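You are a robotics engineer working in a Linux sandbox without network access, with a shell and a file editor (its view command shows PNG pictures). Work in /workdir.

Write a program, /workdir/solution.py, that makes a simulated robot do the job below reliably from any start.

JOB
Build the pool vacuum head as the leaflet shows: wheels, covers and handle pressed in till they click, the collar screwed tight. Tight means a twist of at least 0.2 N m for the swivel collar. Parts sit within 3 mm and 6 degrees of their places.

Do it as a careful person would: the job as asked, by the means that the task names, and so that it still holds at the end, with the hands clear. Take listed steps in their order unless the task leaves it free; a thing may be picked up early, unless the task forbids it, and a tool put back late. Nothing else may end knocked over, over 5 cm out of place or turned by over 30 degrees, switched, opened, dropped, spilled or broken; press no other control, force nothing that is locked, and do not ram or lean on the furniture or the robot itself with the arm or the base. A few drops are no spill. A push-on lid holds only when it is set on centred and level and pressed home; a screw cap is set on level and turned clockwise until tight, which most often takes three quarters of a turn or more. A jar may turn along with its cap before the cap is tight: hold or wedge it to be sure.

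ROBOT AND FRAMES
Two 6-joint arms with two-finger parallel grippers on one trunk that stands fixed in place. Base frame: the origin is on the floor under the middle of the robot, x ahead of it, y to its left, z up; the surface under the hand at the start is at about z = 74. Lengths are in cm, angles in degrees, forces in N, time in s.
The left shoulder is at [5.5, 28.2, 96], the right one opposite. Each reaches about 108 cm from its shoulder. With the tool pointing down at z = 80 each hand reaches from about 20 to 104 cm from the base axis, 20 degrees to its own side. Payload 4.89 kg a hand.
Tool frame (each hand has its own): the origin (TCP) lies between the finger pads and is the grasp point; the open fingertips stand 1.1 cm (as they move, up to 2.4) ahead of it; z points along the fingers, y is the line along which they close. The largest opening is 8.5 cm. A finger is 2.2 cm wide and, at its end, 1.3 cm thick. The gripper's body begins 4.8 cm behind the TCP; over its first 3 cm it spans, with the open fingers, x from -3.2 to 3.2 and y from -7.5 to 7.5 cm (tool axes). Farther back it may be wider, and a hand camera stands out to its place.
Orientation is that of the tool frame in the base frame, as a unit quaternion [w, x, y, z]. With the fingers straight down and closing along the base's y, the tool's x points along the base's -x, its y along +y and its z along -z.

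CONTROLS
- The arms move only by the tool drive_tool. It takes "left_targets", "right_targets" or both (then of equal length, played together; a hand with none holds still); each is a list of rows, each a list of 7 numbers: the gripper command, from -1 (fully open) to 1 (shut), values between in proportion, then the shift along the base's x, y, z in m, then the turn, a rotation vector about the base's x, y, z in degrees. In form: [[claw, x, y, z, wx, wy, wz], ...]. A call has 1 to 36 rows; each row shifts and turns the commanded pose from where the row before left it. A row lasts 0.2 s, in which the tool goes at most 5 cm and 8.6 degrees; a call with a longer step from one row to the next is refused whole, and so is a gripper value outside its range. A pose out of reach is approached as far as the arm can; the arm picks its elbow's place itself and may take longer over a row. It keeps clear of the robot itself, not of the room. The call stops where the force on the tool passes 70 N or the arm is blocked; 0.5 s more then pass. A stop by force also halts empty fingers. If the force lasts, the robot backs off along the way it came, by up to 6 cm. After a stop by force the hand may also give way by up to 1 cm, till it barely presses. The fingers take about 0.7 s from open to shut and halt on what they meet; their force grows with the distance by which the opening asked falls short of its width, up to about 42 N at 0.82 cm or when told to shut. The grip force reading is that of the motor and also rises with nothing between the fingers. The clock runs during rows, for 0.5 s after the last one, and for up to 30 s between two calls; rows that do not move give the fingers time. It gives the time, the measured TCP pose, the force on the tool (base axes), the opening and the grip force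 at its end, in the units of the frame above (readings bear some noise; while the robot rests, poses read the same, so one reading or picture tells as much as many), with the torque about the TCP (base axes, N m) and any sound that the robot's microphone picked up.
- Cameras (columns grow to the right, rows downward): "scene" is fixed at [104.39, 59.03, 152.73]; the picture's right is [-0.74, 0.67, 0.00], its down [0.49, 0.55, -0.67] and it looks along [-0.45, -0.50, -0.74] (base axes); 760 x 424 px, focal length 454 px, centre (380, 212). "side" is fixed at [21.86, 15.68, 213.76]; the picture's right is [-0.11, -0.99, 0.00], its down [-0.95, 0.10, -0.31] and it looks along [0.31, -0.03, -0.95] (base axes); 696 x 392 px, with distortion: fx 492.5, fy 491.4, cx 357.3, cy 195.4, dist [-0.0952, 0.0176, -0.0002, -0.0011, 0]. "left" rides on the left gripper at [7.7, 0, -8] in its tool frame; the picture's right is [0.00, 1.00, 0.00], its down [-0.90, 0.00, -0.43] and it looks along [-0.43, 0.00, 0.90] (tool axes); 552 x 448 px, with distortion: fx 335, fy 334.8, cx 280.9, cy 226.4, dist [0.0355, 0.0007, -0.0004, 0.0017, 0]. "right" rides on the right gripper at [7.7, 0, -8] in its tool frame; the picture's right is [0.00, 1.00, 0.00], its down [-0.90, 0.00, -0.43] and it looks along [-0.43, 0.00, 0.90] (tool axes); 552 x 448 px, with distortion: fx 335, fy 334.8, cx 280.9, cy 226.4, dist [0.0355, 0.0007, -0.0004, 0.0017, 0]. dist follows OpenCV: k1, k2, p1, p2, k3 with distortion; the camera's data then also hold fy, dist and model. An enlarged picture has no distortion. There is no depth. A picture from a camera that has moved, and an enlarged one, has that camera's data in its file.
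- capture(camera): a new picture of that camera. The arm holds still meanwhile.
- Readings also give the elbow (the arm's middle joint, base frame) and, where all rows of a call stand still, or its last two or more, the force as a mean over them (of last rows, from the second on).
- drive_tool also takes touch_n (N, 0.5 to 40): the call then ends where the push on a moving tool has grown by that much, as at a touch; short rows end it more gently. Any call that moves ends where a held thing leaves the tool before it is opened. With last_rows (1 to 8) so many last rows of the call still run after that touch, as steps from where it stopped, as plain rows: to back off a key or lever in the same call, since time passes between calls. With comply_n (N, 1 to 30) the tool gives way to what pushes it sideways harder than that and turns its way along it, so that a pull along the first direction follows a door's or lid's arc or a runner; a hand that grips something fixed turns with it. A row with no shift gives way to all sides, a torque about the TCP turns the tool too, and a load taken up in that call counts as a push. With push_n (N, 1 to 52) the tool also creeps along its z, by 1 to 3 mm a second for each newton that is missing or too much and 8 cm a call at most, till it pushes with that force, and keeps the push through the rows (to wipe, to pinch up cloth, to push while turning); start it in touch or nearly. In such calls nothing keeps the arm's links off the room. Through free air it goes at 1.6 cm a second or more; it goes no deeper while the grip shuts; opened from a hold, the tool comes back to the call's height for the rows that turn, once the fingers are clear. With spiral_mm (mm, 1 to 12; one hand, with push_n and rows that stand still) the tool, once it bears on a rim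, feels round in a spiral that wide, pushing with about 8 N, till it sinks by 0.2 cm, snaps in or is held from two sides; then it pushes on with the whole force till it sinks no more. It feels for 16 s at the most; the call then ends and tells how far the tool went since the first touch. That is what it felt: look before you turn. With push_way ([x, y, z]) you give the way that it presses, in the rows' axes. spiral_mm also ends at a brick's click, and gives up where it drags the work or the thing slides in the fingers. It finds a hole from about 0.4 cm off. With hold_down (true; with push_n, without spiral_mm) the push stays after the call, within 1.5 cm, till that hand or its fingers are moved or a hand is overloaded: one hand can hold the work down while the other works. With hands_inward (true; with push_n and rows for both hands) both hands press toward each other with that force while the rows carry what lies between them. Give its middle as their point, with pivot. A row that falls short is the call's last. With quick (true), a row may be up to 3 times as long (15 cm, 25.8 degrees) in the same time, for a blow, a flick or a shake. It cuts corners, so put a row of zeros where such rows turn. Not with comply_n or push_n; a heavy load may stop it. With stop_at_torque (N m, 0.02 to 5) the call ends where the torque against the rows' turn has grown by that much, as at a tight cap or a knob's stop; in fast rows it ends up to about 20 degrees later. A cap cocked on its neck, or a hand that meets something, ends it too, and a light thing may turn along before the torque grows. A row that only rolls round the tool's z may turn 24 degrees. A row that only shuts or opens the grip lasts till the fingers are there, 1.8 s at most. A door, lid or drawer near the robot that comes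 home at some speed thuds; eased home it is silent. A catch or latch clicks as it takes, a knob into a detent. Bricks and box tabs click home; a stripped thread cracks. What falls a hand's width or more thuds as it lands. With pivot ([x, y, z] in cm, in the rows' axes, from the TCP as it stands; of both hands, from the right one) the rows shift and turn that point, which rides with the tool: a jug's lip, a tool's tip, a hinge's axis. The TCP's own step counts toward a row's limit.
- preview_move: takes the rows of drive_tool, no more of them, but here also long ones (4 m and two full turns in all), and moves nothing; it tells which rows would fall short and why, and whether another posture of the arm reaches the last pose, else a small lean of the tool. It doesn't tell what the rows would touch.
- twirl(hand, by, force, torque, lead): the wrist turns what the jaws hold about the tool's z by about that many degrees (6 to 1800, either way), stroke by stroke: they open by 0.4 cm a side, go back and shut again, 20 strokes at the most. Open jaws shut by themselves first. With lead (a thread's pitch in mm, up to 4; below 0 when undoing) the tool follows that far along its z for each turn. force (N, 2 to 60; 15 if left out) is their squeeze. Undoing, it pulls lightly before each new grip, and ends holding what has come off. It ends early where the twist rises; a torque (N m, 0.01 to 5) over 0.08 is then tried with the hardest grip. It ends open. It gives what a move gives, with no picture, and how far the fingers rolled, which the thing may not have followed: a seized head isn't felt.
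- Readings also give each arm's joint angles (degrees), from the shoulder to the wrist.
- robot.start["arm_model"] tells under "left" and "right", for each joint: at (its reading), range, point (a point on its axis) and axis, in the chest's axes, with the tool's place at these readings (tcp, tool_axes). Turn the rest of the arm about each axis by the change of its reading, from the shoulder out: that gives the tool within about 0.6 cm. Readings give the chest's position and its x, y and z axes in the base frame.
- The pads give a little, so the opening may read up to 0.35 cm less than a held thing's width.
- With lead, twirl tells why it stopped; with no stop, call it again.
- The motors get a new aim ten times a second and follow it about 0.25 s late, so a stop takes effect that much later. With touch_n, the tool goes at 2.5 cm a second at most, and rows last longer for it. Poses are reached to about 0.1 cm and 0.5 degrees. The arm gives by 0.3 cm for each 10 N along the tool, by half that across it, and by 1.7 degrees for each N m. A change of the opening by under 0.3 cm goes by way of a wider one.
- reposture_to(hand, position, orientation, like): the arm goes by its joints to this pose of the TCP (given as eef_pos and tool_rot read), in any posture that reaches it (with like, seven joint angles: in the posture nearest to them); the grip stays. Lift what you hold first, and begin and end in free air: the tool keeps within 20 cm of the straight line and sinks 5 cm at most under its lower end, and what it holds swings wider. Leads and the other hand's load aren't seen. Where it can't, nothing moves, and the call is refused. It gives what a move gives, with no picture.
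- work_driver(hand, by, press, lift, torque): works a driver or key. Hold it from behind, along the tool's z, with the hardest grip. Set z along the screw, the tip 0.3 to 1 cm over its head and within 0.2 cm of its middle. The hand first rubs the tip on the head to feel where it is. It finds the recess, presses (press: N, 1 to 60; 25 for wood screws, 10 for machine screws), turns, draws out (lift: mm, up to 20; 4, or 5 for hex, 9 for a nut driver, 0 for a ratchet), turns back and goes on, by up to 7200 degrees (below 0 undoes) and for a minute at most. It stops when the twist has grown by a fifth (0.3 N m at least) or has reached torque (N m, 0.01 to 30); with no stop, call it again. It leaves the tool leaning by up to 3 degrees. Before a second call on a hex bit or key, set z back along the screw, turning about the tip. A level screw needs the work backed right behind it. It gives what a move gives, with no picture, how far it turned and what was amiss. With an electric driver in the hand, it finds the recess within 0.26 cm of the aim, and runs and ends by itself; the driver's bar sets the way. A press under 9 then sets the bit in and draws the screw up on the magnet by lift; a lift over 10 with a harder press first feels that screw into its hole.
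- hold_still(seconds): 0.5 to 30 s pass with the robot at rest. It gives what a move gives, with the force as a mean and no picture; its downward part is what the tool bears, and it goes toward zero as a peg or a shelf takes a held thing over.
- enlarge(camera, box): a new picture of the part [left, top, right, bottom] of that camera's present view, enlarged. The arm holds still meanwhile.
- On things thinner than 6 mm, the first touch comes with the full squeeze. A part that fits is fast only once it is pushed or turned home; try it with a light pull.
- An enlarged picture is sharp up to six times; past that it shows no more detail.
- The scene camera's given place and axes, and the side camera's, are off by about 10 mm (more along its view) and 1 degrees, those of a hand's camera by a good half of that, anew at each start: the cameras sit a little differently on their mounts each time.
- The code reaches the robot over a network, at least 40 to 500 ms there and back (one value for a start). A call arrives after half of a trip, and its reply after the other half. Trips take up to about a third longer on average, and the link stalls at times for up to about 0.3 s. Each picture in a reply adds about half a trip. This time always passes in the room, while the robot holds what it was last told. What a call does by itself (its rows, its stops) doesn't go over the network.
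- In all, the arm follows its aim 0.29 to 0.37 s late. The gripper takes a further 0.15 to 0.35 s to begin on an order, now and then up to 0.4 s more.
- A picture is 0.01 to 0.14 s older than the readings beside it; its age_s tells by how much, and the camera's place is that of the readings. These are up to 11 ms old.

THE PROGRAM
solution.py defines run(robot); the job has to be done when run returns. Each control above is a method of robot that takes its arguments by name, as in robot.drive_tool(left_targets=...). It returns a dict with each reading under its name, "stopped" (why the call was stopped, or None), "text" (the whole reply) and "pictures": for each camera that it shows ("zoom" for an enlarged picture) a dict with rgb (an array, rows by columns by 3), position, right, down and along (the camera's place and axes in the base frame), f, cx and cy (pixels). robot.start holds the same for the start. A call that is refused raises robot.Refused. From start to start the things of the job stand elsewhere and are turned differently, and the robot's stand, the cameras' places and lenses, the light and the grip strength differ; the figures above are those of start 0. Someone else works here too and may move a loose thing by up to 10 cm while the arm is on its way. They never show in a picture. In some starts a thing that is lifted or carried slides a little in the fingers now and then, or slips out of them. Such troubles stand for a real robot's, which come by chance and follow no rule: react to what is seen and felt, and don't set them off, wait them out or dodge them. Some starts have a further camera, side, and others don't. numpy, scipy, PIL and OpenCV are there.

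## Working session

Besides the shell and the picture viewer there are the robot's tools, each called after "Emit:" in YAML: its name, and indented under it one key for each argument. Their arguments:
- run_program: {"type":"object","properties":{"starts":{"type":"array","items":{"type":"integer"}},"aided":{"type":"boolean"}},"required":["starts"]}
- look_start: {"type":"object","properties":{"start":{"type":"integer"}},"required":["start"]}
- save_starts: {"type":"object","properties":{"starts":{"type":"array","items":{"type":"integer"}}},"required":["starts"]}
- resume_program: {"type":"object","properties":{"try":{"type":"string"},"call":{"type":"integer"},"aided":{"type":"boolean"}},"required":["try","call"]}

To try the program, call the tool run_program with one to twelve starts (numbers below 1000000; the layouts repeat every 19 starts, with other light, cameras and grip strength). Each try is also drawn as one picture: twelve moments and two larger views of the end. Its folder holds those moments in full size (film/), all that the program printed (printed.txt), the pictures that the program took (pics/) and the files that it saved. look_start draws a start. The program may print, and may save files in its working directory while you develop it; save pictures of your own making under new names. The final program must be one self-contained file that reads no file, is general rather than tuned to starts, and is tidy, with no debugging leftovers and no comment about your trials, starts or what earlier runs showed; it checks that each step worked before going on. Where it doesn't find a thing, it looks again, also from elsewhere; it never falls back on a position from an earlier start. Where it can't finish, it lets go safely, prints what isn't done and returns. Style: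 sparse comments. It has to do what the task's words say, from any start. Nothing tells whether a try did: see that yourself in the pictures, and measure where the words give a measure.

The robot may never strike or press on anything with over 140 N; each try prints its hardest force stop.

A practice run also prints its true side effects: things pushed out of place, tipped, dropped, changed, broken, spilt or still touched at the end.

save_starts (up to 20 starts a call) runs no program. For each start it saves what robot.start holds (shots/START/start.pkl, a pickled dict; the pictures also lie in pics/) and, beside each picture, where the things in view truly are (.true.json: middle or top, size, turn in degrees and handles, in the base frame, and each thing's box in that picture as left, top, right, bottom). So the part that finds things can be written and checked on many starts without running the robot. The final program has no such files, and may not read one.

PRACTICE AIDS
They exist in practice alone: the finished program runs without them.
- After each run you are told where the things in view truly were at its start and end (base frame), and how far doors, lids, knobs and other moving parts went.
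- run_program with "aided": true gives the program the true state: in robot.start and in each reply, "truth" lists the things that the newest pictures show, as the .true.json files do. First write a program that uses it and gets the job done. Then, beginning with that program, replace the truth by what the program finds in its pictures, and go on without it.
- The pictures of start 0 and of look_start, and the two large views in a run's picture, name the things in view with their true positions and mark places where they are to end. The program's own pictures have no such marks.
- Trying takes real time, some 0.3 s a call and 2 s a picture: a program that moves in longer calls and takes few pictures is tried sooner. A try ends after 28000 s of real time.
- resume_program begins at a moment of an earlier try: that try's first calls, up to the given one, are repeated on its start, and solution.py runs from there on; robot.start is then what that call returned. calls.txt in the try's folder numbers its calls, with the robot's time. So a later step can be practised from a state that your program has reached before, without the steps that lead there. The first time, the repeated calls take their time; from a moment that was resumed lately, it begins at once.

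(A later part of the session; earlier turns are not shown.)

```bash
cd /workdir; cat src/g_job.py; cat tmp/dev.py; cat tmp/ex7.py
```

```text
# ---------------------------------------------------------------- the job

TABLE_NEAR = 74.0
TOUCH, HOLD_DOWN = 4, 15
TIGHT, PITCH = 0.4, 3.0


def above(T, height):
    return shifted(T, height * EZ)


def seating_error(kind, seat, T):
    """How far a pose is from a seat, in cm and degrees, for the nearest of the turns that look alike."""
    turns_left, axis = (inverse(seat) @ T @ kind.likes)[:, :3, :3], kind.shape.axis
    if axis.any():
        return apart(seat, T), min(angle_between(axis, R @ axis) for R in turns_left)
    return apart(seat, T), np.linalg.norm(turn_vector(turns_left), axis=1).min()


class Job:
    def __init__(self, robot):
        self.rig = Rig(robot)
        self.hands = [Hand(self.rig, side) for side in ('left', 'right')]
        self.scene = Scene()

    # ---- moving

    def move(self, hand, goal, part=None, beside=()):
        """Takes the hand through free air; before the table is surveyed it stays high and goes straight."""
        if self.scene.top is None:
            stopped = hand.go(goal)
        else:
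            stopped = hand.follow(Planner(self.scene, hand, part, beside).route(goal))
        if stopped or apart(hand.T, goal) > 2:
            raise Trouble(f'the {hand.side} hand did not get through: {stopped}')
        if hand.part and not hand.holds:
            raise Trouble(f'the {hand.part.kind.name} slipped out')

    def home(self, hand):
        return pose(hand.base + [34.5, hand.sign * 25.8, 9], facing(0))

    def park(self, hand):
        if apart(hand.T, self.home(hand)) > 3:
            self.move(hand, self.home(hand))

    def travel(self, hand, goal, part=None):
        for other in self.hands:
            if other is not hand:
                self.park(other)
        self.move(hand, goal, part)

    def lower(self, hand, goal, start, step, beyond=0.0):
        """Feels its way down from start above the goal; returns how high above it the hand ends."""
        heights = np.linspace(start, -beyond, int((start + beyond) / step) + 2)[1:]
        hand.follow([above(goal, z) for z in heights], touch_n=TOUCH)
        return hand.T[2, 3] - goal[2, 3]

    def back_off(self, hand, height):
        hand.take_over()
        hand.go(hand.within_reach(above(hand.aim, height)), 2)

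    def let_go(self, hand):
        hand.grip(hand.width + RELEASE)
        hand.part = None
        self.back_off(hand, LIFT)

    # ---- looking

    def look(self, hand):
        view = hand.view()
        self.scene.review(view)
        return view

    def survey(self):
        """Finds the plate, calibrates both hand cameras on it, and maps the table."""
        pictures = self.rig.robot.start['pictures']
        self.spot_plate([hand.view(pictures[hand.side]) for hand in self.hands] + [View(pictures['scene'], np.eye(4))])
        views = []
        for hand in self.hands:
            views += self.calibrate(hand) + self.overview(hand)
        self.scene.find_fixtures(views)
        self.scene.leads = self.scene.find_parts(views, self.scene.plate[:3, 3] + 8 * EX, 60, False)

    def spot_plate(self, views):
        centre = np.array([65, 0, TABLE_NEAR + PLATE_HEIGHT])
        for hand in [*self.hands, None]:
            self.scene.plate, score = sweep(views, PLATE_MARKS, centre, 50, range(0, 180, 5))
            if score > 0.45:
                return
            if hand:
                views = views + self.overview(hand, centre)
        raise Trouble('the plate is not to be seen')

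    def calibrate(self, hand):
        scene = self.scene
        for attempt in range(3):
            views, poses = [], []
            hand.mount[:] = np.eye(4)
            for yaw, pitch in ((-80, 0), (0, 25), (0, -20), (80, 0)):
                middle = scene.plate[:3, 3]
                R = facing(hand.bearing(middle) + hand.sign * yaw * (1 - 0.15 * attempt), pitch)
                self.travel(hand, hand.within_reach(looking_at(middle, 30, R)))
                views.append(hand.view())
                poses.append(scene.plate_in(views[-1], 8, 3.2, either_way=True)[1])
            plate = calibrate(PLATE, poses, views)
            scores = [agreement(PLATE, plate, [view]) for view in views]
            DEBUG('calibrated', hand.side, plate[:3, 3], yaw_of(plate), hand.mount[:3, 3], np.array(scores))
            if min(scores) > 0.48:
                scene.plate = plate
                return views
            self.spot_plate(views[-1:] + [View(self.rig.call('capture', camera='scene')['pictures']['scene'], np.eye(4))])
        raise Trouble(f'the {hand.side} camera could not be calibrated')

    def overview(self, hand, centre=None):
        x, y, z = self.scene.plate[:3, 3] if centre is None else centre
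        views = []
        if self.scene.top is None:
            self.travel(hand, hand.within_reach(pose((*hand.T[:2, 3], z + 29.6), facing(0))))
        for ahead, aside in ((-10, 14), (14, 14), (14, 38), (-10, 38)):
            at = x + ahead, np.clip(y + hand.sign * aside, -54, 54), z + 29.6
            self.travel(hand, hand.within_reach(pose(at, facing(0))))
            views.append(hand.view())
        return views

    def nearer_hand(self, point):
        return min(self.hands, key=lambda hand: np.linalg.norm(hand.base - point) - 8 * (hand is self.rig.mover))

    def views_of(self, place, hand=None, distance=28):
        """Yields views of a place from one side after another."""
        hand = hand or self.nearer_hand(place)
        for T in Planner(self.scene, hand).viewpoints(place, distance):
            try:
                self.travel(hand, T)
            except Trouble:
                if hand.part:
                    raise
            else:
                yield self.look(hand)

    def relocate_plate(self, hand):
        scene, hiding = self.scene, []
        for view in self.views_of(scene.plate[:3, 3], hand, 34):
            hiding = [(hand.part.kind.shape, hand.T @ hand.part.T)] if hand.part else []
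            score, T = scene.plate_in(view, 16, either_way=True, hiding=hiding)
            DEBUG('relocate', score, T[:3, 3], yaw_of(T))
            if score > 0.48:
                scene.plate = above(T, scene.plate[2, 3] - T[2, 3])
                return
        raise Trouble('the plate is not where it was')

    def find_missing(self, kind):
        """Follows up the places where parts were lost; searches the whole table when none of this kind is known."""
        scene = self.scene
        for widen in (False, True):
            if widen and not any(part.kind is kind for part in scene.loose):
                views = [view for hand in self.hands for view in self.overview(hand)]
                scene.leads += scene.find_parts(views, scene.plate[:3, 3] + 8 * EX, 60, True)
            for follow_up in range(6):
                if not (scene.leads and scene.missing()):
                    break
                place = np.array([*scene.leads.pop(0)[:2], scene.table + 1])
                views = list(itertools.islice(self.views_of(place), 3))
                doubts = scene.find_parts(views, place, 18, True)
                scene.leads += [doubt for doubt in doubts if np.linalg.norm(doubt - place) > 6]
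            scene.leads = []
        if not any(part.kind is kind for part in scene.loose):
            raise Trouble('none is to be seen')

    def refine(self, part, view, span):
        """Corrects a loose part's pose from a close view; False where it is not there."""
        shape, others = part.kind.shape, self.scene.parts_near(part.T[:3, 3], 8, but=part)
        others.append((PLATE, self.scene.plate))
        poses = [turned(part.T, turn(EZ, yaw)) for yaw in (0, -10, 10)[:1 if abs(part.T[2, :3] @ shape.axis) > 0.9 else 3]]
        starts = [part.T, search(shape, poses, lattice((span, span, 0), 0.2), [view], others)[0][1]]
        fits = [fit(shape, T, [view], (0.3, 0.2, 0.12), LEVEL, others) for T in starts]
        scores = [likeness(shape, T, [view], others) for T in fits]
        best = fits[int(scores[1] > scores[0] + 0.02)]
        DEBUG('  refine', np.array(scores), best[:2, 3] - part.T[:2, 3], yaw_of(best @ inverse(part.T)))
        if max(scores) > 0.28:
            part.T = best
        return max(scores) > 0.28

    def see_plate(self, view, hiding=()):
        """Corrects the plate's pose from a close view; returns how much too high that view shows things."""
        score, T = self.scene.plate_in(view, 0, hiding=hiding)
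        bias = T[2, 3] - self.scene.plate[2, 3]
        DEBUG('  plate', score, T[:3, 3] - self.scene.plate[:3, 3], yaw_of(T @ inverse(self.scene.plate)))
        if score < 0.42:
            return None
        self.scene.plate = above(pose(T[:3, 3], turn(EZ, yaw_of(T))), -bias)
        return bias

    def see_held(self, hand, view, bias):
        """Corrects the held part's place in the fingers, where it may have slid."""
        shape, expected = hand.part.kind.shape, above(hand.T @ hand.part.T, bias)
        steady = fit(shape, expected, [view], (0.25, 0.15, 0.1))
        R = hand.T[:3, :3]
        poses = [turned(expected, turn(R[:, 1], angle)) for angle in range(-24, 25, 6)]
        starts = [steady, search(shape, poses, lattice((1.2, 0, 1.2), 0.2) @ R.T, [view], slack=0.2)[0][1]]
        slid = [fit(shape, T, [view], (0.25, 0.15, 0.1), stiffness((0.5, 0.1, 0.5), (0.3, 10, 0.3), R)) for T in starts]
        scores = [agreement(shape, T, [view]) + 0.06 * (T is steady) for T in (steady, *slid)]
        best = (steady, *slid)[np.argmax(scores)]
        DEBUG('  held', np.array(scores), *[np.r_[(T[:3, 3] - expected[:3, 3]) @ R, turn_vector(T[:3, :3] @ expected[:3, :3].T) @ R] for T in (steady, slid[np.argmax(scores[1:])])])
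        if max(scores) < 0.3:
            raise Trouble('it does not show in the fingers as expected')
        hand.part.T = inverse(hand.T) @ above(best, -bias)

    # ---- handling

    def pick(self, plan):
        scene, hand, part = self.scene, plan.hand, plan.part
        planner = Planner(scene, hand, part)
        wide = gripper_at(plan.width + 2 * RELEASE)
        roomy = all(wide.room(above(part.T @ plan.grasp, z), planner.obstacles) > 0.4 for z in (0, 2, 4))
        hand.opening = plan.width + RELEASE * (1 + roomy)
        self.travel(hand, above(part.T @ plan.grasp, LIFT), part)
        view = self.look(hand)
        if part in scene.loose and not self.refine(part, view, 1.2):
            scene.lose(part)
        if part not in scene.loose:
            raise Trouble('it is not where it was')
        goal = part.T @ plan.grasp
        if Planner(scene, hand, part).crowding(goal, plan.width, 0.05) == np.inf:
            raise Trouble('the fingers have no room round it')
        clear = min(apply(part.T, part.kind.shape.skin)[:, 2].max() - wide.lowest(goal) + 0.6, LIFT - 0.5)
        hand.go(above(goal, clear), 2)
        if self.lower(hand, goal, clear, 0.4) > 0.35:
            scene.lose(part)
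            raise Trouble('the fingers met something on the way down')
        held = inverse(plan.grasp)
        hand.grip(0)
        held[[0, 2], 3] = (inverse(hand.T) @ part.T)[[0, 2], 3]
        hand.part, hand.width = Part(part.kind, held), plan.width
        scene.loose.remove(part)
        DEBUG('  gap', hand.gap, inverse(hand.T)[:3] @ goal[:, 3])
        if not hand.holds:
            raise Trouble('the fingers did not close on it')

    def set_down(self, hand, near):
        scene, part = self.scene, hand.part
        goal = table_goal(scene, part, near, self.nearer_hand(scene.plate[:3, 3]))
        _, target = Planner(scene, hand).placing(part.kind, inverse(part.T), hand.width, goal)
        if target is None:
            raise Trouble('there is nowhere to set it down')
        self.travel(hand, above(target @ inverse(part.T), 4.5))
        self.see_held(hand, self.look(hand), 0)
        goal = target @ inverse(part.T)
        hand.go(above(goal, 1.5), 0.5, touch_n=TOUCH)
        if self.lower(hand, goal, 1.5, 0.15, 0.6) > 0.8 or not hand.holds:
            raise Trouble('it did not come down on the table')
        scene.loose.append(Part(part.kind, target))
        self.let_go(hand)

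    def line_up(self, hand, seat):
        """Holds the part over its seat and looks at both; returns the tool's pose that seats it."""
        scene, part = self.scene, hand.part
        for _ in range(3):
            goal = seat_goal(scene, seat, max(part.kind.lean, 30))
            _, target = Planner(scene, hand).placing(part.kind, inverse(part.T), hand.width, goal)
            if target is None:
                raise Trouble('this grasp does not reach the seat')
            target = inverse(scene.plate) @ target
            highest = max(apply(T, shape.skin)[:, 2].max() for shape, T in [(PLATE, scene.plate)] + scene.on_plate())
            hover = above(scene.plate @ target, highest + 0.7 - part.kind.shape.lowest(scene.plate @ target))
            hover = hover @ inverse(part.T)
            if np.linalg.norm((hover - hand.T)[:2]) < 0.6:
                hand.go(hover, 1.5)
            else:
                self.travel(hand, hover)
            view = self.look(hand)
            if not hand.holds:
                raise Trouble('it slipped out')
            bias = self.see_plate(view, [(part.kind.shape, hand.T @ part.T)])
            if bias is None:
                self.relocate_plate(hand)
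                continue
            self.see_held(hand, view, bias)
            goal = scene.plate @ target @ inverse(part.T)
            if np.linalg.norm((goal - hand.T)[:3, :3]) < 0.15:
                return goal
        raise Trouble('it could not be lined up with its seat')

    def press(self, hand, goal):
        """Presses ever harder till the part clicks."""
        for force in (10, 20, 30):
            if 'snap' in hand.heard or not hand.holds:
                break
            hand.follow([above(hand.aim, -z) for z in np.arange(0.1, 0.9 + force / 25, 0.1)], touch_n=force)
            DEBUG('  press', force, hand.T[:3, 3] - goal[:3, 3], hand.read('ft_force'), hand.heard)

    def insert(self, hand, seat):
        scene, kind = self.scene, hand.part.kind
        for _ in range(4):
            goal = self.line_up(hand, seat)
            hand.heard = ''
            if hand.go(above(goal, kind.rise + 0.4), 0.5, touch_n=TOUCH):
                DEBUG('  early touch', hand.T[:3, 3] - goal[:3, 3])
                continue
            high = self.lower(hand, goal, kind.rise + 0.4, 0.14, 0.4)
            DEBUG('  lowered', hand.T[:3, 3] - goal[:3, 3], hand.read('ft_force'), hand.heard)
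            if not hand.holds:
                raise Trouble('it slipped out')
            if kind.clicks and high < 0.9:
                self.press(hand, goal)
                high = hand.T[2, 3] - goal[2, 3]
            if kind is COLLAR and high < 1.0:
                return self.screw(hand)
            if 'snap' in hand.heard or (high < 0.25 and not kind.clicks):
                return
            self.back_off(hand, kind.rise + 0.6 - high)
        raise Trouble('it would not go in')

    def screw(self, hand):
        """Turns the collar tight while the other hand keeps the plate from turning along."""
        other, beside = self.hands[hand is self.hands[0]], [(TWIRLING, self.scene.plate, 1.0)]
        rest = Planner(self.scene, other, beside=beside).rest_on_plate()
        if rest is None:
            raise Trouble('the other hand finds no hold on the plate')
        other.opening = 0
        self.move(other, above(rest, 5), beside=beside)
        if not -0.5 < self.lower(other, rest, 5, 0.25, 0.8) < 0.5:
            raise Trouble('the other hand missed the plate')
        other.drive([np.zeros(6)] * 6, push_n=HOLD_DOWN, push_way=[0, 0, -1], hold_down=True)
        DEBUG('  holding', other.T[:3, 3] - rest[:3, 3], other.read('ft_force'), lean_of(rest))
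        hand.part, rolled = None, 0
        for _ in range(3):
            stopped, turned_by = hand.twirl(by=1080, force=25, torque=TIGHT, lead=PITCH * (rolled < 800))
            rolled += turned_by
            DEBUG('  holding', other.T[:3, 3] - rest[:3, 3], other.read('ft_force'))
            if stopped:
                break
        self.probe(hand)
        self.back_off(other, LIFT)
        self.move(other, self.home(other), beside=beside)
        if 'torque' not in str(stopped):
            raise Trouble(f'it did not come tight: {stopped}')

    def check_seated(self, hand, kind, seat):
        """Looks at the part just let go; one that sits badly counts as loose again."""
        scene = self.scene
        view = self.look(hand)
        bias = self.see_plate(view, [(kind.shape, scene.plate @ seat)]) or 0
        others = scene.on_plate() + [(PLATE, scene.plate)]
        expected = above(scene.plate @ seat, bias)
        fits = [fit(kind.shape, expected, [view], (0.3, 0.2, 0.12), held, others) for held in (LEVEL, SETTLED)]
        scores = [agreement(kind.shape, T, [view], others) for T in fits]
        score, T = max(scores), fits[int(scores[1] > scores[0] + 0.03)]
        off, askew = seating_error(kind, expected, T)
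        DEBUG('  seated', np.array(scores), *[np.array(seating_error(kind, expected, T)) for T in fits])
        if 'snap' not in hand.heard and (score < 0.3 or off > 0.3 or askew > 6):
            scene.leads.append(expected[:3, 3])
            raise Trouble('it does not sit right')
        scene.fitted.append(Part(kind, seat))

    # ---- deciding

    def cheapest(self, parts, goal_for):
        best = None
        for part in parts:
            goal = goal_for(part)
            for hand in sorted(self.hands, key=lambda hand: np.linalg.norm(hand.base - part.T[:3, 3])):
                change = 3 * (hand is not self.rig.mover)
                plan = Planner(self.scene, hand, part).plan(goal, best.cost - change if best else np.inf)
                best = plan._replace(cost=plan.cost + change) if plan else best
        return best

    def advance(self, kind):
        """Fits one part of the kind, or else moves a part to where that can be done."""
        scene = self.scene
        self.find_missing(kind)
        parts = [part for part in scene.loose if part.kind is kind]
        middle = np.mean([part.T[:3, 3] for part in parts], 0)
        seat = max(scene.open_seats(kind), key=lambda seat: np.linalg.norm((scene.plate @ seat)[:3, 3] - middle))
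        plan = self.cheapest(parts, lambda part: seat_goal(scene, seat, kind.lean))
        if plan:
            DEBUG(kind.name, plan.hand.side, plan.part.T[:3, 3], 'cost', plan.cost, 'lean', lean_of(plan.part.T @ plan.grasp), 't', self.rig.reading['t'], 'call', len(_LOG))
            self.pick(plan)
            self.insert(plan.hand, seat)
            self.let_go(plan.hand)
            self.check_seated(plan.hand, kind, seat)
            return
        fitter = self.nearer_hand((scene.plate @ seat)[:3, 3])
        plan = self.cheapest(parts, lambda part: table_goal(scene, part, part.T[:3, 3], fitter))
        if not plan:
            raise Trouble('there is no way to take hold of it')
        DEBUG('relay', kind.name, plan.hand.side, plan.part.T[:3, 3], plan.target[:3, 3], 'call', len(_LOG))
        self.pick(plan)
        self.set_down(plan.hand, plan.target[:3, 3])

    def recover(self):
        """Gets the hands empty and off the work, noting where a dropped part is to be sought."""
        for hand in self.hands:
            for _ in range(2):
                if hand.holds:
                    try:
                        self.set_down(hand, hand.T[:3, 3])
                    except Trouble as trouble:
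                        print(f'setting down: {trouble}')
            if hand.holds:
                self.lower(hand, hand.aim, 0, 0.4, hand.T[2, 3] - self.scene.table)
            if hand.part:
                self.scene.leads.insert(0, (hand.T @ hand.part.T)[:3, 3])
                hand.grip(max(hand.gap, hand.width) + RELEASE)
                hand.part = None
            if hand.T[2, 3] < self.scene.table + 12:
                self.back_off(hand, LIFT)

    def build(self):
        self.survey()
        for kind in KINDS:
            for _ in range(3 * len(kind.seats) + 6):
                if self.scene.open_seats(kind):
                    try:
                        self.advance(kind)
                    except Trouble as trouble:
                        print(f'{kind.name}: {trouble}')
                        self.recover()
            if self.scene.open_seats(kind):
                return


def run(robot):
    job = Job(robot)
    try:
        job.build()
        for hand in job.hands:
            job.park(hand)
    except Trouble as trouble:
        print(f'Stopped: {trouble}')
    left = [f'{len(seats)} x {kind.name}' for kind in KINDS if (seats := job.scene.open_seats(kind))]
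    print('Not fitted: ' + ', '.join(left) if left else 'The vacuum head is built.')


import pickle as _pickle, time as _time, traceback as _traceback
np.set_printoptions(suppress=True, linewidth=200, legacy='1.25')
_OUT = []
def DEBUG(*a):
    _OUT.append(' '.join(str(np.round(x, 2) if isinstance(x, (np.ndarray, float, np.floating)) else x) for x in a))
_print = print
def print(*a):
    DEBUG('!!', *a, 'call', len(_LOG)); _print(*a)
_run = run
class _Logged:
    def __init__(s, robot):
        s._r = robot; s.start = robot.start; s.Refused = robot.Refused; s.log = [('start', {}, robot.start)]
    def __getattr__(s, name):
        f = getattr(s._r, name)
        def g(**k):
            try: r = f(**k)
            except s.Refused as e:
                s.log.append((name, k, {'refused': str(e)})); raise
            s.log.append((name, k, r)); return r
        return g
_Job_init = Job.__init__
def _init(self, robot):
    _Job_init(self, robot); globals()['_JOB'] = self
Job.__init__ = _init
def run(robot):
    w = _Logged(robot); t0 = _time.process_time(); w0 = _time.time()
    globals()['_LOG'] = w.log
    try: _run(w)
    except BaseException: print(_traceback.format_exc()[-900:])
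    finally:
        _pickle.dump(w.log, open('log.pkl', 'wb'))
        j = _JOB; sc = j.scene
        _pickle.dump(dict(plate=sc.plate, top=sc.top, fixtures=[('LEAFLET' if s is LEAFLET else 'HOLDER', T, p) for s, T, p in sc.fixtures],
            loose=[(p.kind.name, p.T) for p in sc.loose], fitted=[(p.kind.name, p.T) for p in sc.fitted], mover=j.rig.mover and j.rig.mover.side,
            hands={h.side: dict(mount=h.mount, opening=h.opening, aim=h.aim, width=h.width, part=h.part and (h.part.kind.name, h.part.T)) for h in j.hands}), open('state.pkl', 'wb'))
        open('debug.txt', 'w').write('\n'.join(_OUT) + '\n')
        _print('calls', len(w.log), 'cpu %.0f' % (_time.process_time() - t0), 'wall %.0f' % (_time.time() - w0), 't', j.rig.reading['t'])
def layout(robot):
    import json
    c = [t['centre'] for t in robot.start['truth'] if t['name'].endswith('plate')][0]
    ps = [[t['centre'] for t in json.load(open(f'/workdir/shots/{s}/pics/000_scene.true.json'))['things'] if t['name'].endswith('plate')][0] for s in range(19)]
    return int(np.argmin(np.linalg.norm(np.array(ps) - c, axis=1)))
def build(self):
    self.survey()
    for kind in (SWIVEL, COLLAR, HANDLE):
        for _ in range(3):
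            if self.scene.open_seats(kind):
                try: self.advance(kind)
                except Trouble as trouble:
                    print(f'{kind.name}: {trouble}'); self.recover()
Job.build = build
def rep(h, tag):
    r = h.rig.reading
    DEBUG(tag, 't', r['t'], h.T[:3, 3].round(2), 'yaw %.1f' % lean_and_yaw(h.T)[1], 'F', h.read('ft_force'), 'M', h.read('ft_torque'), 'gap', h.gap, r.get('heard') or '', (r['stopped'] or '')[:70])
def tr(h):
    r = h.rig.call('capture', camera=h.side)
    DEBUG('   truth', [(t['name'].split()[-1], t['centre'], t['yaw'], t['tilt']) for t in r['truth'] if t['name'].split()[-1] in ('collar', 'plate')])
def probe(self, h):
    n = layout(self.rig.robot); rep(h, 'probe'); tr(h); DEBUG('roll', h.solve(h.T).roll)
    h.go(pose(h.T[:3, 3], facing(h.bearing(h.T[:3, 3]) + 40))); h.grip(0); rep(h, 'shut')
    if n in (0, 1):
        for k in range(22):
            h.drive([[0, 0, 0, 0, 0, -2], np.zeros(6), np.zeros(6), np.zeros(6)]); rep(h, 'tighten')
            if abs(h.read('ft_torque')[2]) > (1.6 if n else 0.7): break
    else:
        for k in range(10):
            h.drive([[0, 0, 0, 0, 0, 1.0 if k < 5 else 4], np.zeros(6), np.zeros(6), np.zeros(6)]); rep(h, 'undo')
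    tr(h); h.aim = h.T; h.grip(6.8)
Job.probe = probe
```

View /workdir/start0/pics/000_scene.png

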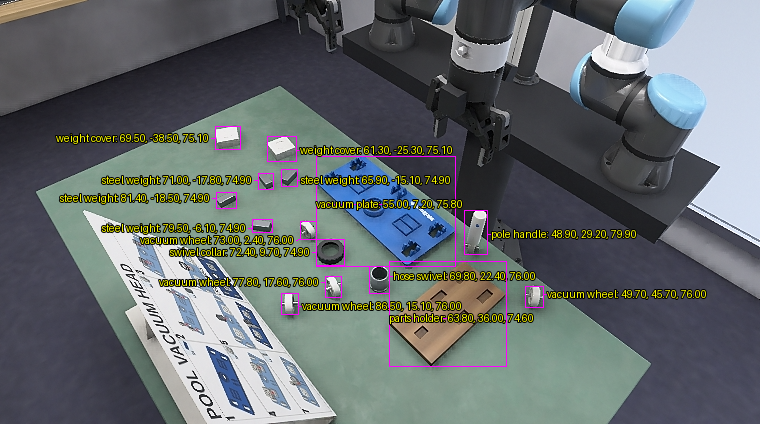

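```bash
cd /workdir; cat tmp/lib.py tmp/sub.py tmp/t_plan.py tmp/t_18.py tmp/calls.py tmp/pics.py; cat runs/011_start0/debug.txt | tail -60
```

```text
import pickle,json,time,glob,sys,os
from PIL import Image
for _f in sorted(glob.glob('/workdir/src/[a-y]_*.py')): exec(compile(open(_f).read(),_f,'exec'))
def truth(s,cam='scene'):
    return json.load(open(f'/workdir/shots/{s%19}/pics/000_{cam}.true.json'))['things']
class Rb:
    Refused=RuntimeError
def start(s): return pickle.load(open(f'/workdir/shots/{s}/start.pkl','rb'))
def drawn(v,things,k=1,mask=False):
    im=cv2.resize(np.clip(v.smooth,0,255).astype('u1'),None,fx=k,fy=k,interpolation=cv2.INTER_CUBIC)
    if mask:
        m=cv2.resize(v.blocked,None,fx=k,fy=k)>0; im[m]=(im[m]*0.6+[100,100,0]).astype('u1')
    for sh,T in things:
        _,px,_,_=v.outline(sh,T)
        for p in px: cv2.circle(im,tuple(int(x) for x in ((p+.5)*k-.5)*16),10,(255,0,0),-1,cv2.LINE_AA,4)
    return im
def sheet(ims,name,n=3):
    h=max(i.shape[0] for i in ims); w=max(i.shape[1] for i in ims); out=np.zeros((h*-(-len(ims)//n),w*n,3),'u1')
    for k,i in enumerate(ims): out[k//n*h:k//n*h+i.shape[0],k%n*w:k%n*w+i.shape[1]]=i
    Image.fromarray(out).save(name)
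def load(run):
    log=pickle.load(open(f'/workdir/runs/{run}/log.pkl','rb')); rb=Rb(); rb.start=log[0][2]; rig=Rig(rb)
    H={s:Hand(rig,s) for s in('left','right')}; V={'left':[],'right':[]}
    for n,k,r in log[1:]:
        if 'left_eef_pos' in r: rig.reading=r
        if n=='capture': V[k['camera']].append(H[k['camera']].view(r['pictures'][k['camera']]))
    return log,rig,H,V
def calibrated(run):
    fn=f'/workdir/tmp/cal_{run}.pkl'; log,rig,H,V=load(run)
    if os.path.exists(fn): m,T=pickle.load(open(fn,'rb'))
    else:
        tr=[x for x in log[0][2]['truth'] if 'plate' in x['name']][0]; near=pose([*tr['centre'][:2],75.4],turn(EZ,tr['yaw']))
        for s in V: T=calibrate(PLATE,[plate_in(v,near) for v in V[s][:4]],V[s][:4])
        m={s:H[s].mount for s in H}; pickle.dump((m,T),open(fn,'wb'))
    for s in H:
        H[s].mount[:]=m[s]
        for v in V[s]: v.update()
    return log,rig,H,V,T
def painted(v):
    c=v.colours; im=np.zeros(v.smooth.shape,'u1')
    for k,col in dict(table=(0,90,0),blue=(0,0,255),wood=(160,90,0),grey=(130,130,130),white=(255,255,255)).items(): im[c[k]]=col
    im[c['dark']&c['grey']]=(70,0,70); return im
def DEBUG(*a): print(*[np.round(x,2) if isinstance(x,(np.ndarray,float,np.floating)) else x for x in a])
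NAMES={'wheel':'wheel','weight':'weight','cover':'cover','swivel':'swivel','collar':'collar','handle':'handle'}
def compare(scene,things):
    out=[]
    for t in things:
        n=t['name'].split()[-1]
        if n not in NAMES: continue
        p=min(scene.loose,key=lambda p:np.linalg.norm(p.T[:3,3]-t['centre'])); d=p.T[:3,3]-t['centre']
        per={'wheel':180,'weight':180,'cover':90,'handle':180}.get(n); dy=((yaw_of(p.T)-t['yaw']+per/2)%per-per/2) if per else 0
        ok=p.kind.name==n and np.linalg.norm(d)<.35 and abs(dy)<6
        out.append(f"{n}:{np.linalg.norm(d):.2f}/{dy:.0f}"+('' if ok else f' BAD({p.kind.name} {d.round(1)} tilt {angle_between(p.T[:3,2],EZ):.0f} true {t["tilt"]})'))
    print(' '.join(out))
np.set_printoptions(suppress=True,linewidth=200,legacy='1.25')

KN={k.name:k for k in KINDS}
def replay(run):
    """yields (index, hand, view, reply) for each capture, with final mounts"""
    log=pickle.load(open(f'/workdir/runs/{run}/log.pkl','rb')); st=pickle.load(open(f'/workdir/runs/{run}/state.pkl','rb'))
    rb=Rb(); rb.start=log[0][2]; rig=Rig(rb); H={s:Hand(rig,s) for s in('left','right')}
    for s in H: H[s].mount[:]=st['hands'][s]['mount']
    for i,(n,k,r) in enumerate(log):
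        if 'left_eef_pos' in r: rig.reading=r
        if n=='capture' and k['camera'] in H: yield i,H[k['camera']],(lambda h=H[k['camera']],p=r['pictures'][k['camera']]:h.view(p)),r
def true_parts(r):
    return [(KN[t['name'].split()[-1]],pose(t['centre'],turn(EZ,t['yaw'])),t) for t in r.get('truth') or [] if t['name'].split()[-1] in KN]
def crop(v,things,point,half=70,k=4):
    im=drawn(v,things,k); c=(v.project(point)[0]*k).astype(int); im=np.pad(im,((400,400),(400,400),(0,0)))
    return im[c[1]+400-half*k:c[1]+400+half*k,c[0]+400-half*k:c[0]+400+half*k]
def sub(fn, a, b, n=1):
    fn='/workdir/src/'+[f for f in __import__('os').listdir('/workdir/src') if f.startswith(fn)][0]
    s=open(fn).read(); assert s.count(a)==n,(fn,a,s.count(a)); open(fn,'w').write(s.replace(a,b))
def between(fn, a, b, new):
    fn='/workdir/src/'+[f for f in __import__('os').listdir('/workdir/src') if f.startswith(fn)][0]
    s=open(fn).read(); i=s.index(a); j=s.index(b,i) if b else len(s); open(fn,'w').write(s[:i]+new+s[j:])
exec(open('tmp/lib.py').read())
def scene_of(s,extra=None):
    rb=Rb(); rb.start=start(s); rig=Rig(rb); H=[Hand(rig,x) for x in('left','right')]
    th={tuple(t['centre']):t for c in('scene','left','right','side') if os.path.exists(f'shots/{s}/pics/000_{c}.true.json') for t in truth(s,c)}.values()
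    sc=Scene(); K={k.name:k for k in KINDS}
    for t in th:
        n=t['name'].split()[-1]; R=turn(EZ,t['yaw'])
        if n=='plate': sc.plate=pose([*t['centre'][:2],75.4],R)
        elif n=='holder': sc.fixtures.append((HOLDER,pose([*t['centre'][:2],74],R),.1))
        elif n in K: sc.loose.append(Part(K[n],pose(t['centre'],R@(turn(EY,61 if t['tilt']>50 else 45) if t['tilt']>20 else np.eye(3)))))
    vs=[h.view(rb.start['pictures'][h.side]) for h in H]+[View(rb.start['pictures'][c],np.eye(4)) for c in ('scene','side') if c in rb.start['pictures']]
    sc.fixtures=[]; sc.find_fixtures(vs)
    return sc,H
def say(p): return f"{p.hand.side[0]} c{p.cost:.0f} w{p.width} lean {lean_of(p.part.T@p.grasp):.0f}/{lean_of(p.target@p.grasp):.0f}"
if __name__=='__main__':
  DEBUG=lambda *a:0
  for s in map(int,sys.argv[1:]):
    sc,H=scene_of(s); t=time.time(); out=f'{s}: '+str(len(sc.loose))+' '+str(len(sc.fixtures))
    for kind in KINDS:
        ps=[p for p in sc.loose if p.kind is kind]
        if not ps: continue
        mid=np.mean([p.T[:3,3] for p in ps],0)
        for seat in sorted(kind.seats,key=lambda S:-np.linalg.norm((sc.plate@S)[:3,3]-mid)):
          for it in range(4):
            ps=[p for p in sc.loose if p.kind is kind]; best=None
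            if not ps: break
            for p in ps:
                for h in H: best=Planner(sc,h,p).plan(seat_goal(sc,seat,kind.lean),best.cost if best else np.inf) or best
            if best:
                out+=f' | {kind.name} '+say(best); sc.loose.remove(best.part); sc.fitted.append(Part(kind,seat)); break
            fitter=min(H,key=lambda h:np.linalg.norm(h.base-(sc.plate@seat)[:3,3]))
            for p in ps:
                g=table_goal(sc,p,p.T[:3,3],fitter)
                for h in H: best=Planner(sc,h,p).plan(g,best.cost if best else np.inf) or best
            if not best: out+=f' | {kind.name} NOPLAN'; break
            out+=f' | RELAY {kind.name} {best.part.T[:2,3].round()}->{best.target[:3,3].round(1)} '+say(best); best.part.T=best.target
    print(out,f'{time.time()-t:.1f}s')
__name__='x'; exec(open('tmp/t_plan.py').read()); DEBUG=lambda *a:0
sc,H=scene_of(18)
for p in sc.loose: print(p.kind.name,p.T[:3,3])
print([(T[:3,3],yaw_of(T)) for _,T,_ in sc.fixtures], sc.plate[:3,3])
sc.loose=[p for p in sc.loose if p.kind in (SWIVEL,COLLAR,HANDLE)]
p=[p for p in sc.loose if p.kind is SWIVEL][0]
for h in H:
    pl=Planner(sc,h,p); o=grasps(SWIVEL); picks=p.T@SWIVEL.likes@o.poses[:,None]; c=pl.costs(picks)
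    ok=[(c[g,k],lean_of(picks[g,k]),pl.crowding(picks[g,k],3.7),o.costs[g]) for g,k in zip(*np.nonzero(np.isfinite(c)))]
    print(h.side,len(ok),sorted([np.round(x,1).tolist() for x in ok if np.isfinite(x[2])])[:6])
    for goal in (seat_goal(sc,SWIVEL.seats[0],12),table_goal(sc,p,p.T[:3,3],H[0])):
        r=pl.plan(goal); print(r and say(r))
import pickle,sys,numpy as np
run,a,b=sys.argv[1],int(sys.argv[2]),int(sys.argv[3])
log=pickle.load(open(f'/workdir/runs/{run}/log.pkl','rb'))
for i,(n,k,r) in list(enumerate(log))[a:b+1]:
    s='left' if 'left_targets' in k or k.get('hand')=='left' or k.get('camera')=='left' else 'right'
    if 'refused' in r: print(i,n,r); continue
    if 'left_eef_pos' not in r: print(i,n,k,[(t['name'].split()[-1],t['centre'],t['yaw'],t['tilt']) for t in r.get('truth') or [] if len(sys.argv)>4 and t['name'].split()[-1] in sys.argv[4]]); continue
    rows=np.array(k.get(s+'_targets',[[0]*7]))
    print(i,n[:5],s[0],len(rows),'claw %.2f'%rows[0,0],'d',(100*rows[:,1:4].sum(0)).round(1),{x:y for x,y in k.items() if 'targets' not in x} or '','t',r['t'],r[s+'_eef_pos'],'F',r[s+'_ft_force'],'gap',r[s+'_finger_gap'],r.get('heard') or '',(r['stopped'] or '')[:110])
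import sys,glob,numpy as np,cv2
from PIL import Image
run=sys.argv[1]; idx=[int(x) for x in sys.argv[2].split(',')]
n=int(sys.argv[4]) if len(sys.argv)>4 else 3
w=1656//n if n>3 else 552; h=w*450//552
ims=[]
for i in idx:
    f=[x for x in sorted(glob.glob(f"{run}/pics/*.png")) if "/000_" not in x][i]
    im=cv2.resize(np.array(Image.open(f).convert('RGB')),(w,h),interpolation=cv2.INTER_AREA)
    cv2.putText(im,f.split('/')[-1][:-4],(5,18),0,0.5,(255,255,0),2); ims.append(im)
while len(ims)%n: ims.append(np.zeros_like(ims[0]))
Image.fromarray(np.vstack([np.hstack(ims[i:i+n]) for i in range(0,len(ims),n)])).save(sys.argv[3])
calibrated left [55.06  7.11 75.41] -91.47 [-0.16  0.1  -1.02] [0.77 0.79 0.67 0.76]
calibrated right [55.06  7.16 75.43] -91.7 [-0.38  0.19 -0.38] [0.81 0.82 0.69 0.76]
fixture [92.06 15.16 74.03] 0.0 0.7
fixture [64.06 36.16 74.03] 90.0 0.86
seed [ 68.85 -38.23] 3 [(0.66, 'cover'), (0.65, 'cover'), (0.19, 'weight'), (0.17, 'wheel'), (0.16, 'wheel'), (0.16, 'wheel'), (0.16, 'wheel')]
seed [ 60.96 -25.08] 4 [(0.75, 'cover'), (0.75, 'cover'), (0.15, 'weight'), (0.12, 'weight'), (0.11, 'wheel'), (0.1, 'wheel')]
seed [71.97  9.59] 4 [(0.72, 'collar'), (0.11, 'wheel'), (0.1, 'wheel'), (0.1, 'wheel'), (0.1, 'wheel'), (0.09, 'wheel'), (0.08, 'wheel'), (0.08, 'wheel'), (0.07, 'wheel')]
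seed [69.76 22.28] 4 [(0.67, 'swivel'), (0.24, 'wheel'), (0.24, 'wheel'), (0.24, 'wheel'), (0.22, 'wheel'), (0.15, 'wheel'), (0.15, 'wheel'), (0.14, 'wheel'), (0.14, 'wheel')]
seed [77.89 17.49] 4 [(0.52, 'wheel'), (0.51, 'wheel'), (0.47, 'wheel'), (0.46, 'wheel'), (0.34, 'wheel'), (0.31, 'wheel'), (0.27, 'wheel'), (0.27, 'wheel'), (0.26, 'weight')]
seed [86.52 14.79] 2 [(0.55, 'wheel'), (0.55, 'wheel'), (0.51, 'wheel'), (0.51, 'wheel'), (0.39, 'wheel'), (0.38, 'wheel'), (0.38, 'wheel'), (0.37, 'wheel'), (0.37, 'wheel'), (0.33, 'wheel')]
seed [73.02  2.32] 4 [(0.51, 'wheel'), (0.51, 'wheel'), (0.46, 'wheel'), (0.46, 'wheel'), (0.25, 'wheel'), (0.24, 'wheel'), (0.24, 'weight'), (0.23, 'wheel'), (0.22, 'wheel')]
seed [49.6  45.46] 2 [(0.51, 'wheel'), (0.51, 'wheel'), (0.46, 'wheel'), (0.46, 'wheel'), (0.34, 'wheel'), (0.34, 'wheel'), (0.34, 'weight'), (0.33, 'wheel'), (0.3, 'wheel')]
seed [78.84 -6.1 ] 4 [(0.74, 'weight'), (0.74, 'weight'), (0.06, 'handle'), (0.05, 'handle')]
seed [ 65.58 -14.96] 4 [(0.78, 'weight'), (0.78, 'weight'), (0.08, 'handle'), (0.06, 'handle')]
seed [ 70.5 -17.6] 4 [(0.76, 'weight'), (0.75, 'weight'), (0.05, 'handle'), (0.05, 'handle')]
seed [49.06 28.76] 2 [(0.54, 'handle'), (0.53, 'handle'), (0.19, 'weight'), (0.15, 'weight')]
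seed [ 80.6  -18.77] 4 [(0.72, 'weight'), (0.72, 'weight')]
swivel left [69.85 22.36 76.03] cost 3.07 lean 0.0 t 58.3 call 37
  refine [0.74 0.74] [-0.02  0.03] -0.0
  gap 3.69 [ 0.12 -0.11 -0.12]
  plate 0.81 [ 0.01 -0.03  0.01] 0.17
  held [0.83 0.78 0.78] [ 0.02 -0.06  0.   -0.    0.    0.  ] [-0.02 -0.05  0.06 -0.03  0.18 -0.  ]
  lowered [ 0.03  0.01 -0.04] [-0.1, -0.3, 0.6] 
  plate 0.79 [ 0.02 -0.05  0.02] 0.02
  seated [0.78 0.78] [0.02 0.  ] [0.04 0.12]
collar left [72.45  9.65 74.94] cost 4.92 lean 0.0 t 99.0 call 50
  refine [0.64 0.64] [-0.04  0.03] 0.0
  gap 5.88 [-0.02  0.03 -0.15]
  plate 0.75 [-0.03  0.06  0.01] 0.01
  held [0.64 0.62 0.58] [-0.02 -0.01  0.    0.    0.    0.  ] [ 0.04 -0.01 -0.05 -0.    2.58  0.  ]
  lowered [-0.04  0.03  0.55] [0.6, 0.9, 0.7] 
  holding [ 0.05  0.1  -0.06] [-4.2, -1.2, 14.4] 25.0
  twirl the twist at the wrist rose to the torque asked for 899.0  [57.66  7.18 78.38] 7.26
  holding [ 0.1   0.07 -0.06] [-0.8, 0.5, 14.3]
probe t 195.6 [57.66  7.18 78.38] yaw -77.8 F [-0.2, 0.3, -0.3] M [0.04, 0.01, -0.03] gap 7.26  the twist at the wrist rose to the torque asked for
   truth [('plate', [55.1, 7.2, 75.8], -92.0, 0), ('collar', [57.7, 7.1, 76.7], 108.0, 0)]
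roll 56.1
shut t 200.8 [57.6   7.1  78.43] yaw 6.2 F [-1.4, -2.1, 2.3] M [0.02, 0.01, 0.02] gap 5.89  
tighten t 202.3 [57.64  7.1  78.43] yaw 5.2 F [-1.0, -3.2, 1.8] M [0.04, 0.01, 0.52] gap 5.89  
tighten t 203.8 [57.77  7.09 78.41] yaw 4.5 F [4.3, -2.3, -0.2] M [0.02, -0.02, 1.22] gap 5.89  
   truth [('plate', [55.3, 7.2, 75.8], -93.0, 0), ('collar', [57.9, 7.1, 76.7], 107.0, 0)]
  plate 0.78 [ 0.27 -0.02  0.  ] -1.11
  seated [0.69 0.69] [0.04 0.  ] [0.05 1.01]
handle left [48.94 29.08 79.93] cost 0.5 lean 0.0 t 213.5 call 75
  refine [0.65 0.65] [0.03 0.05] 0.24
  gap 2.65 [-0.21  0.09 -0.04]
  plate 0.71 [-0.04 -0.01  0.  ] -0.01
  held [0.52 0.51 0.56] [-0.08 -0.05  0.    0.    0.01  2.61] [-0.07 -0.04 -0.2  -0.13  0.3   0.01]
  lowered [-0.17 -0.05  0.18] [-1.1, 0.2, 1.7] snap
  plate 0.71 [-0.19 -0.07 -0.01] 0.04
  seated [0.62 0.62] [0.05 0.87] [0.07 1.05]
!! Not fitted: 4 x wheel, 4 x weight, 2 x cover call 88
```

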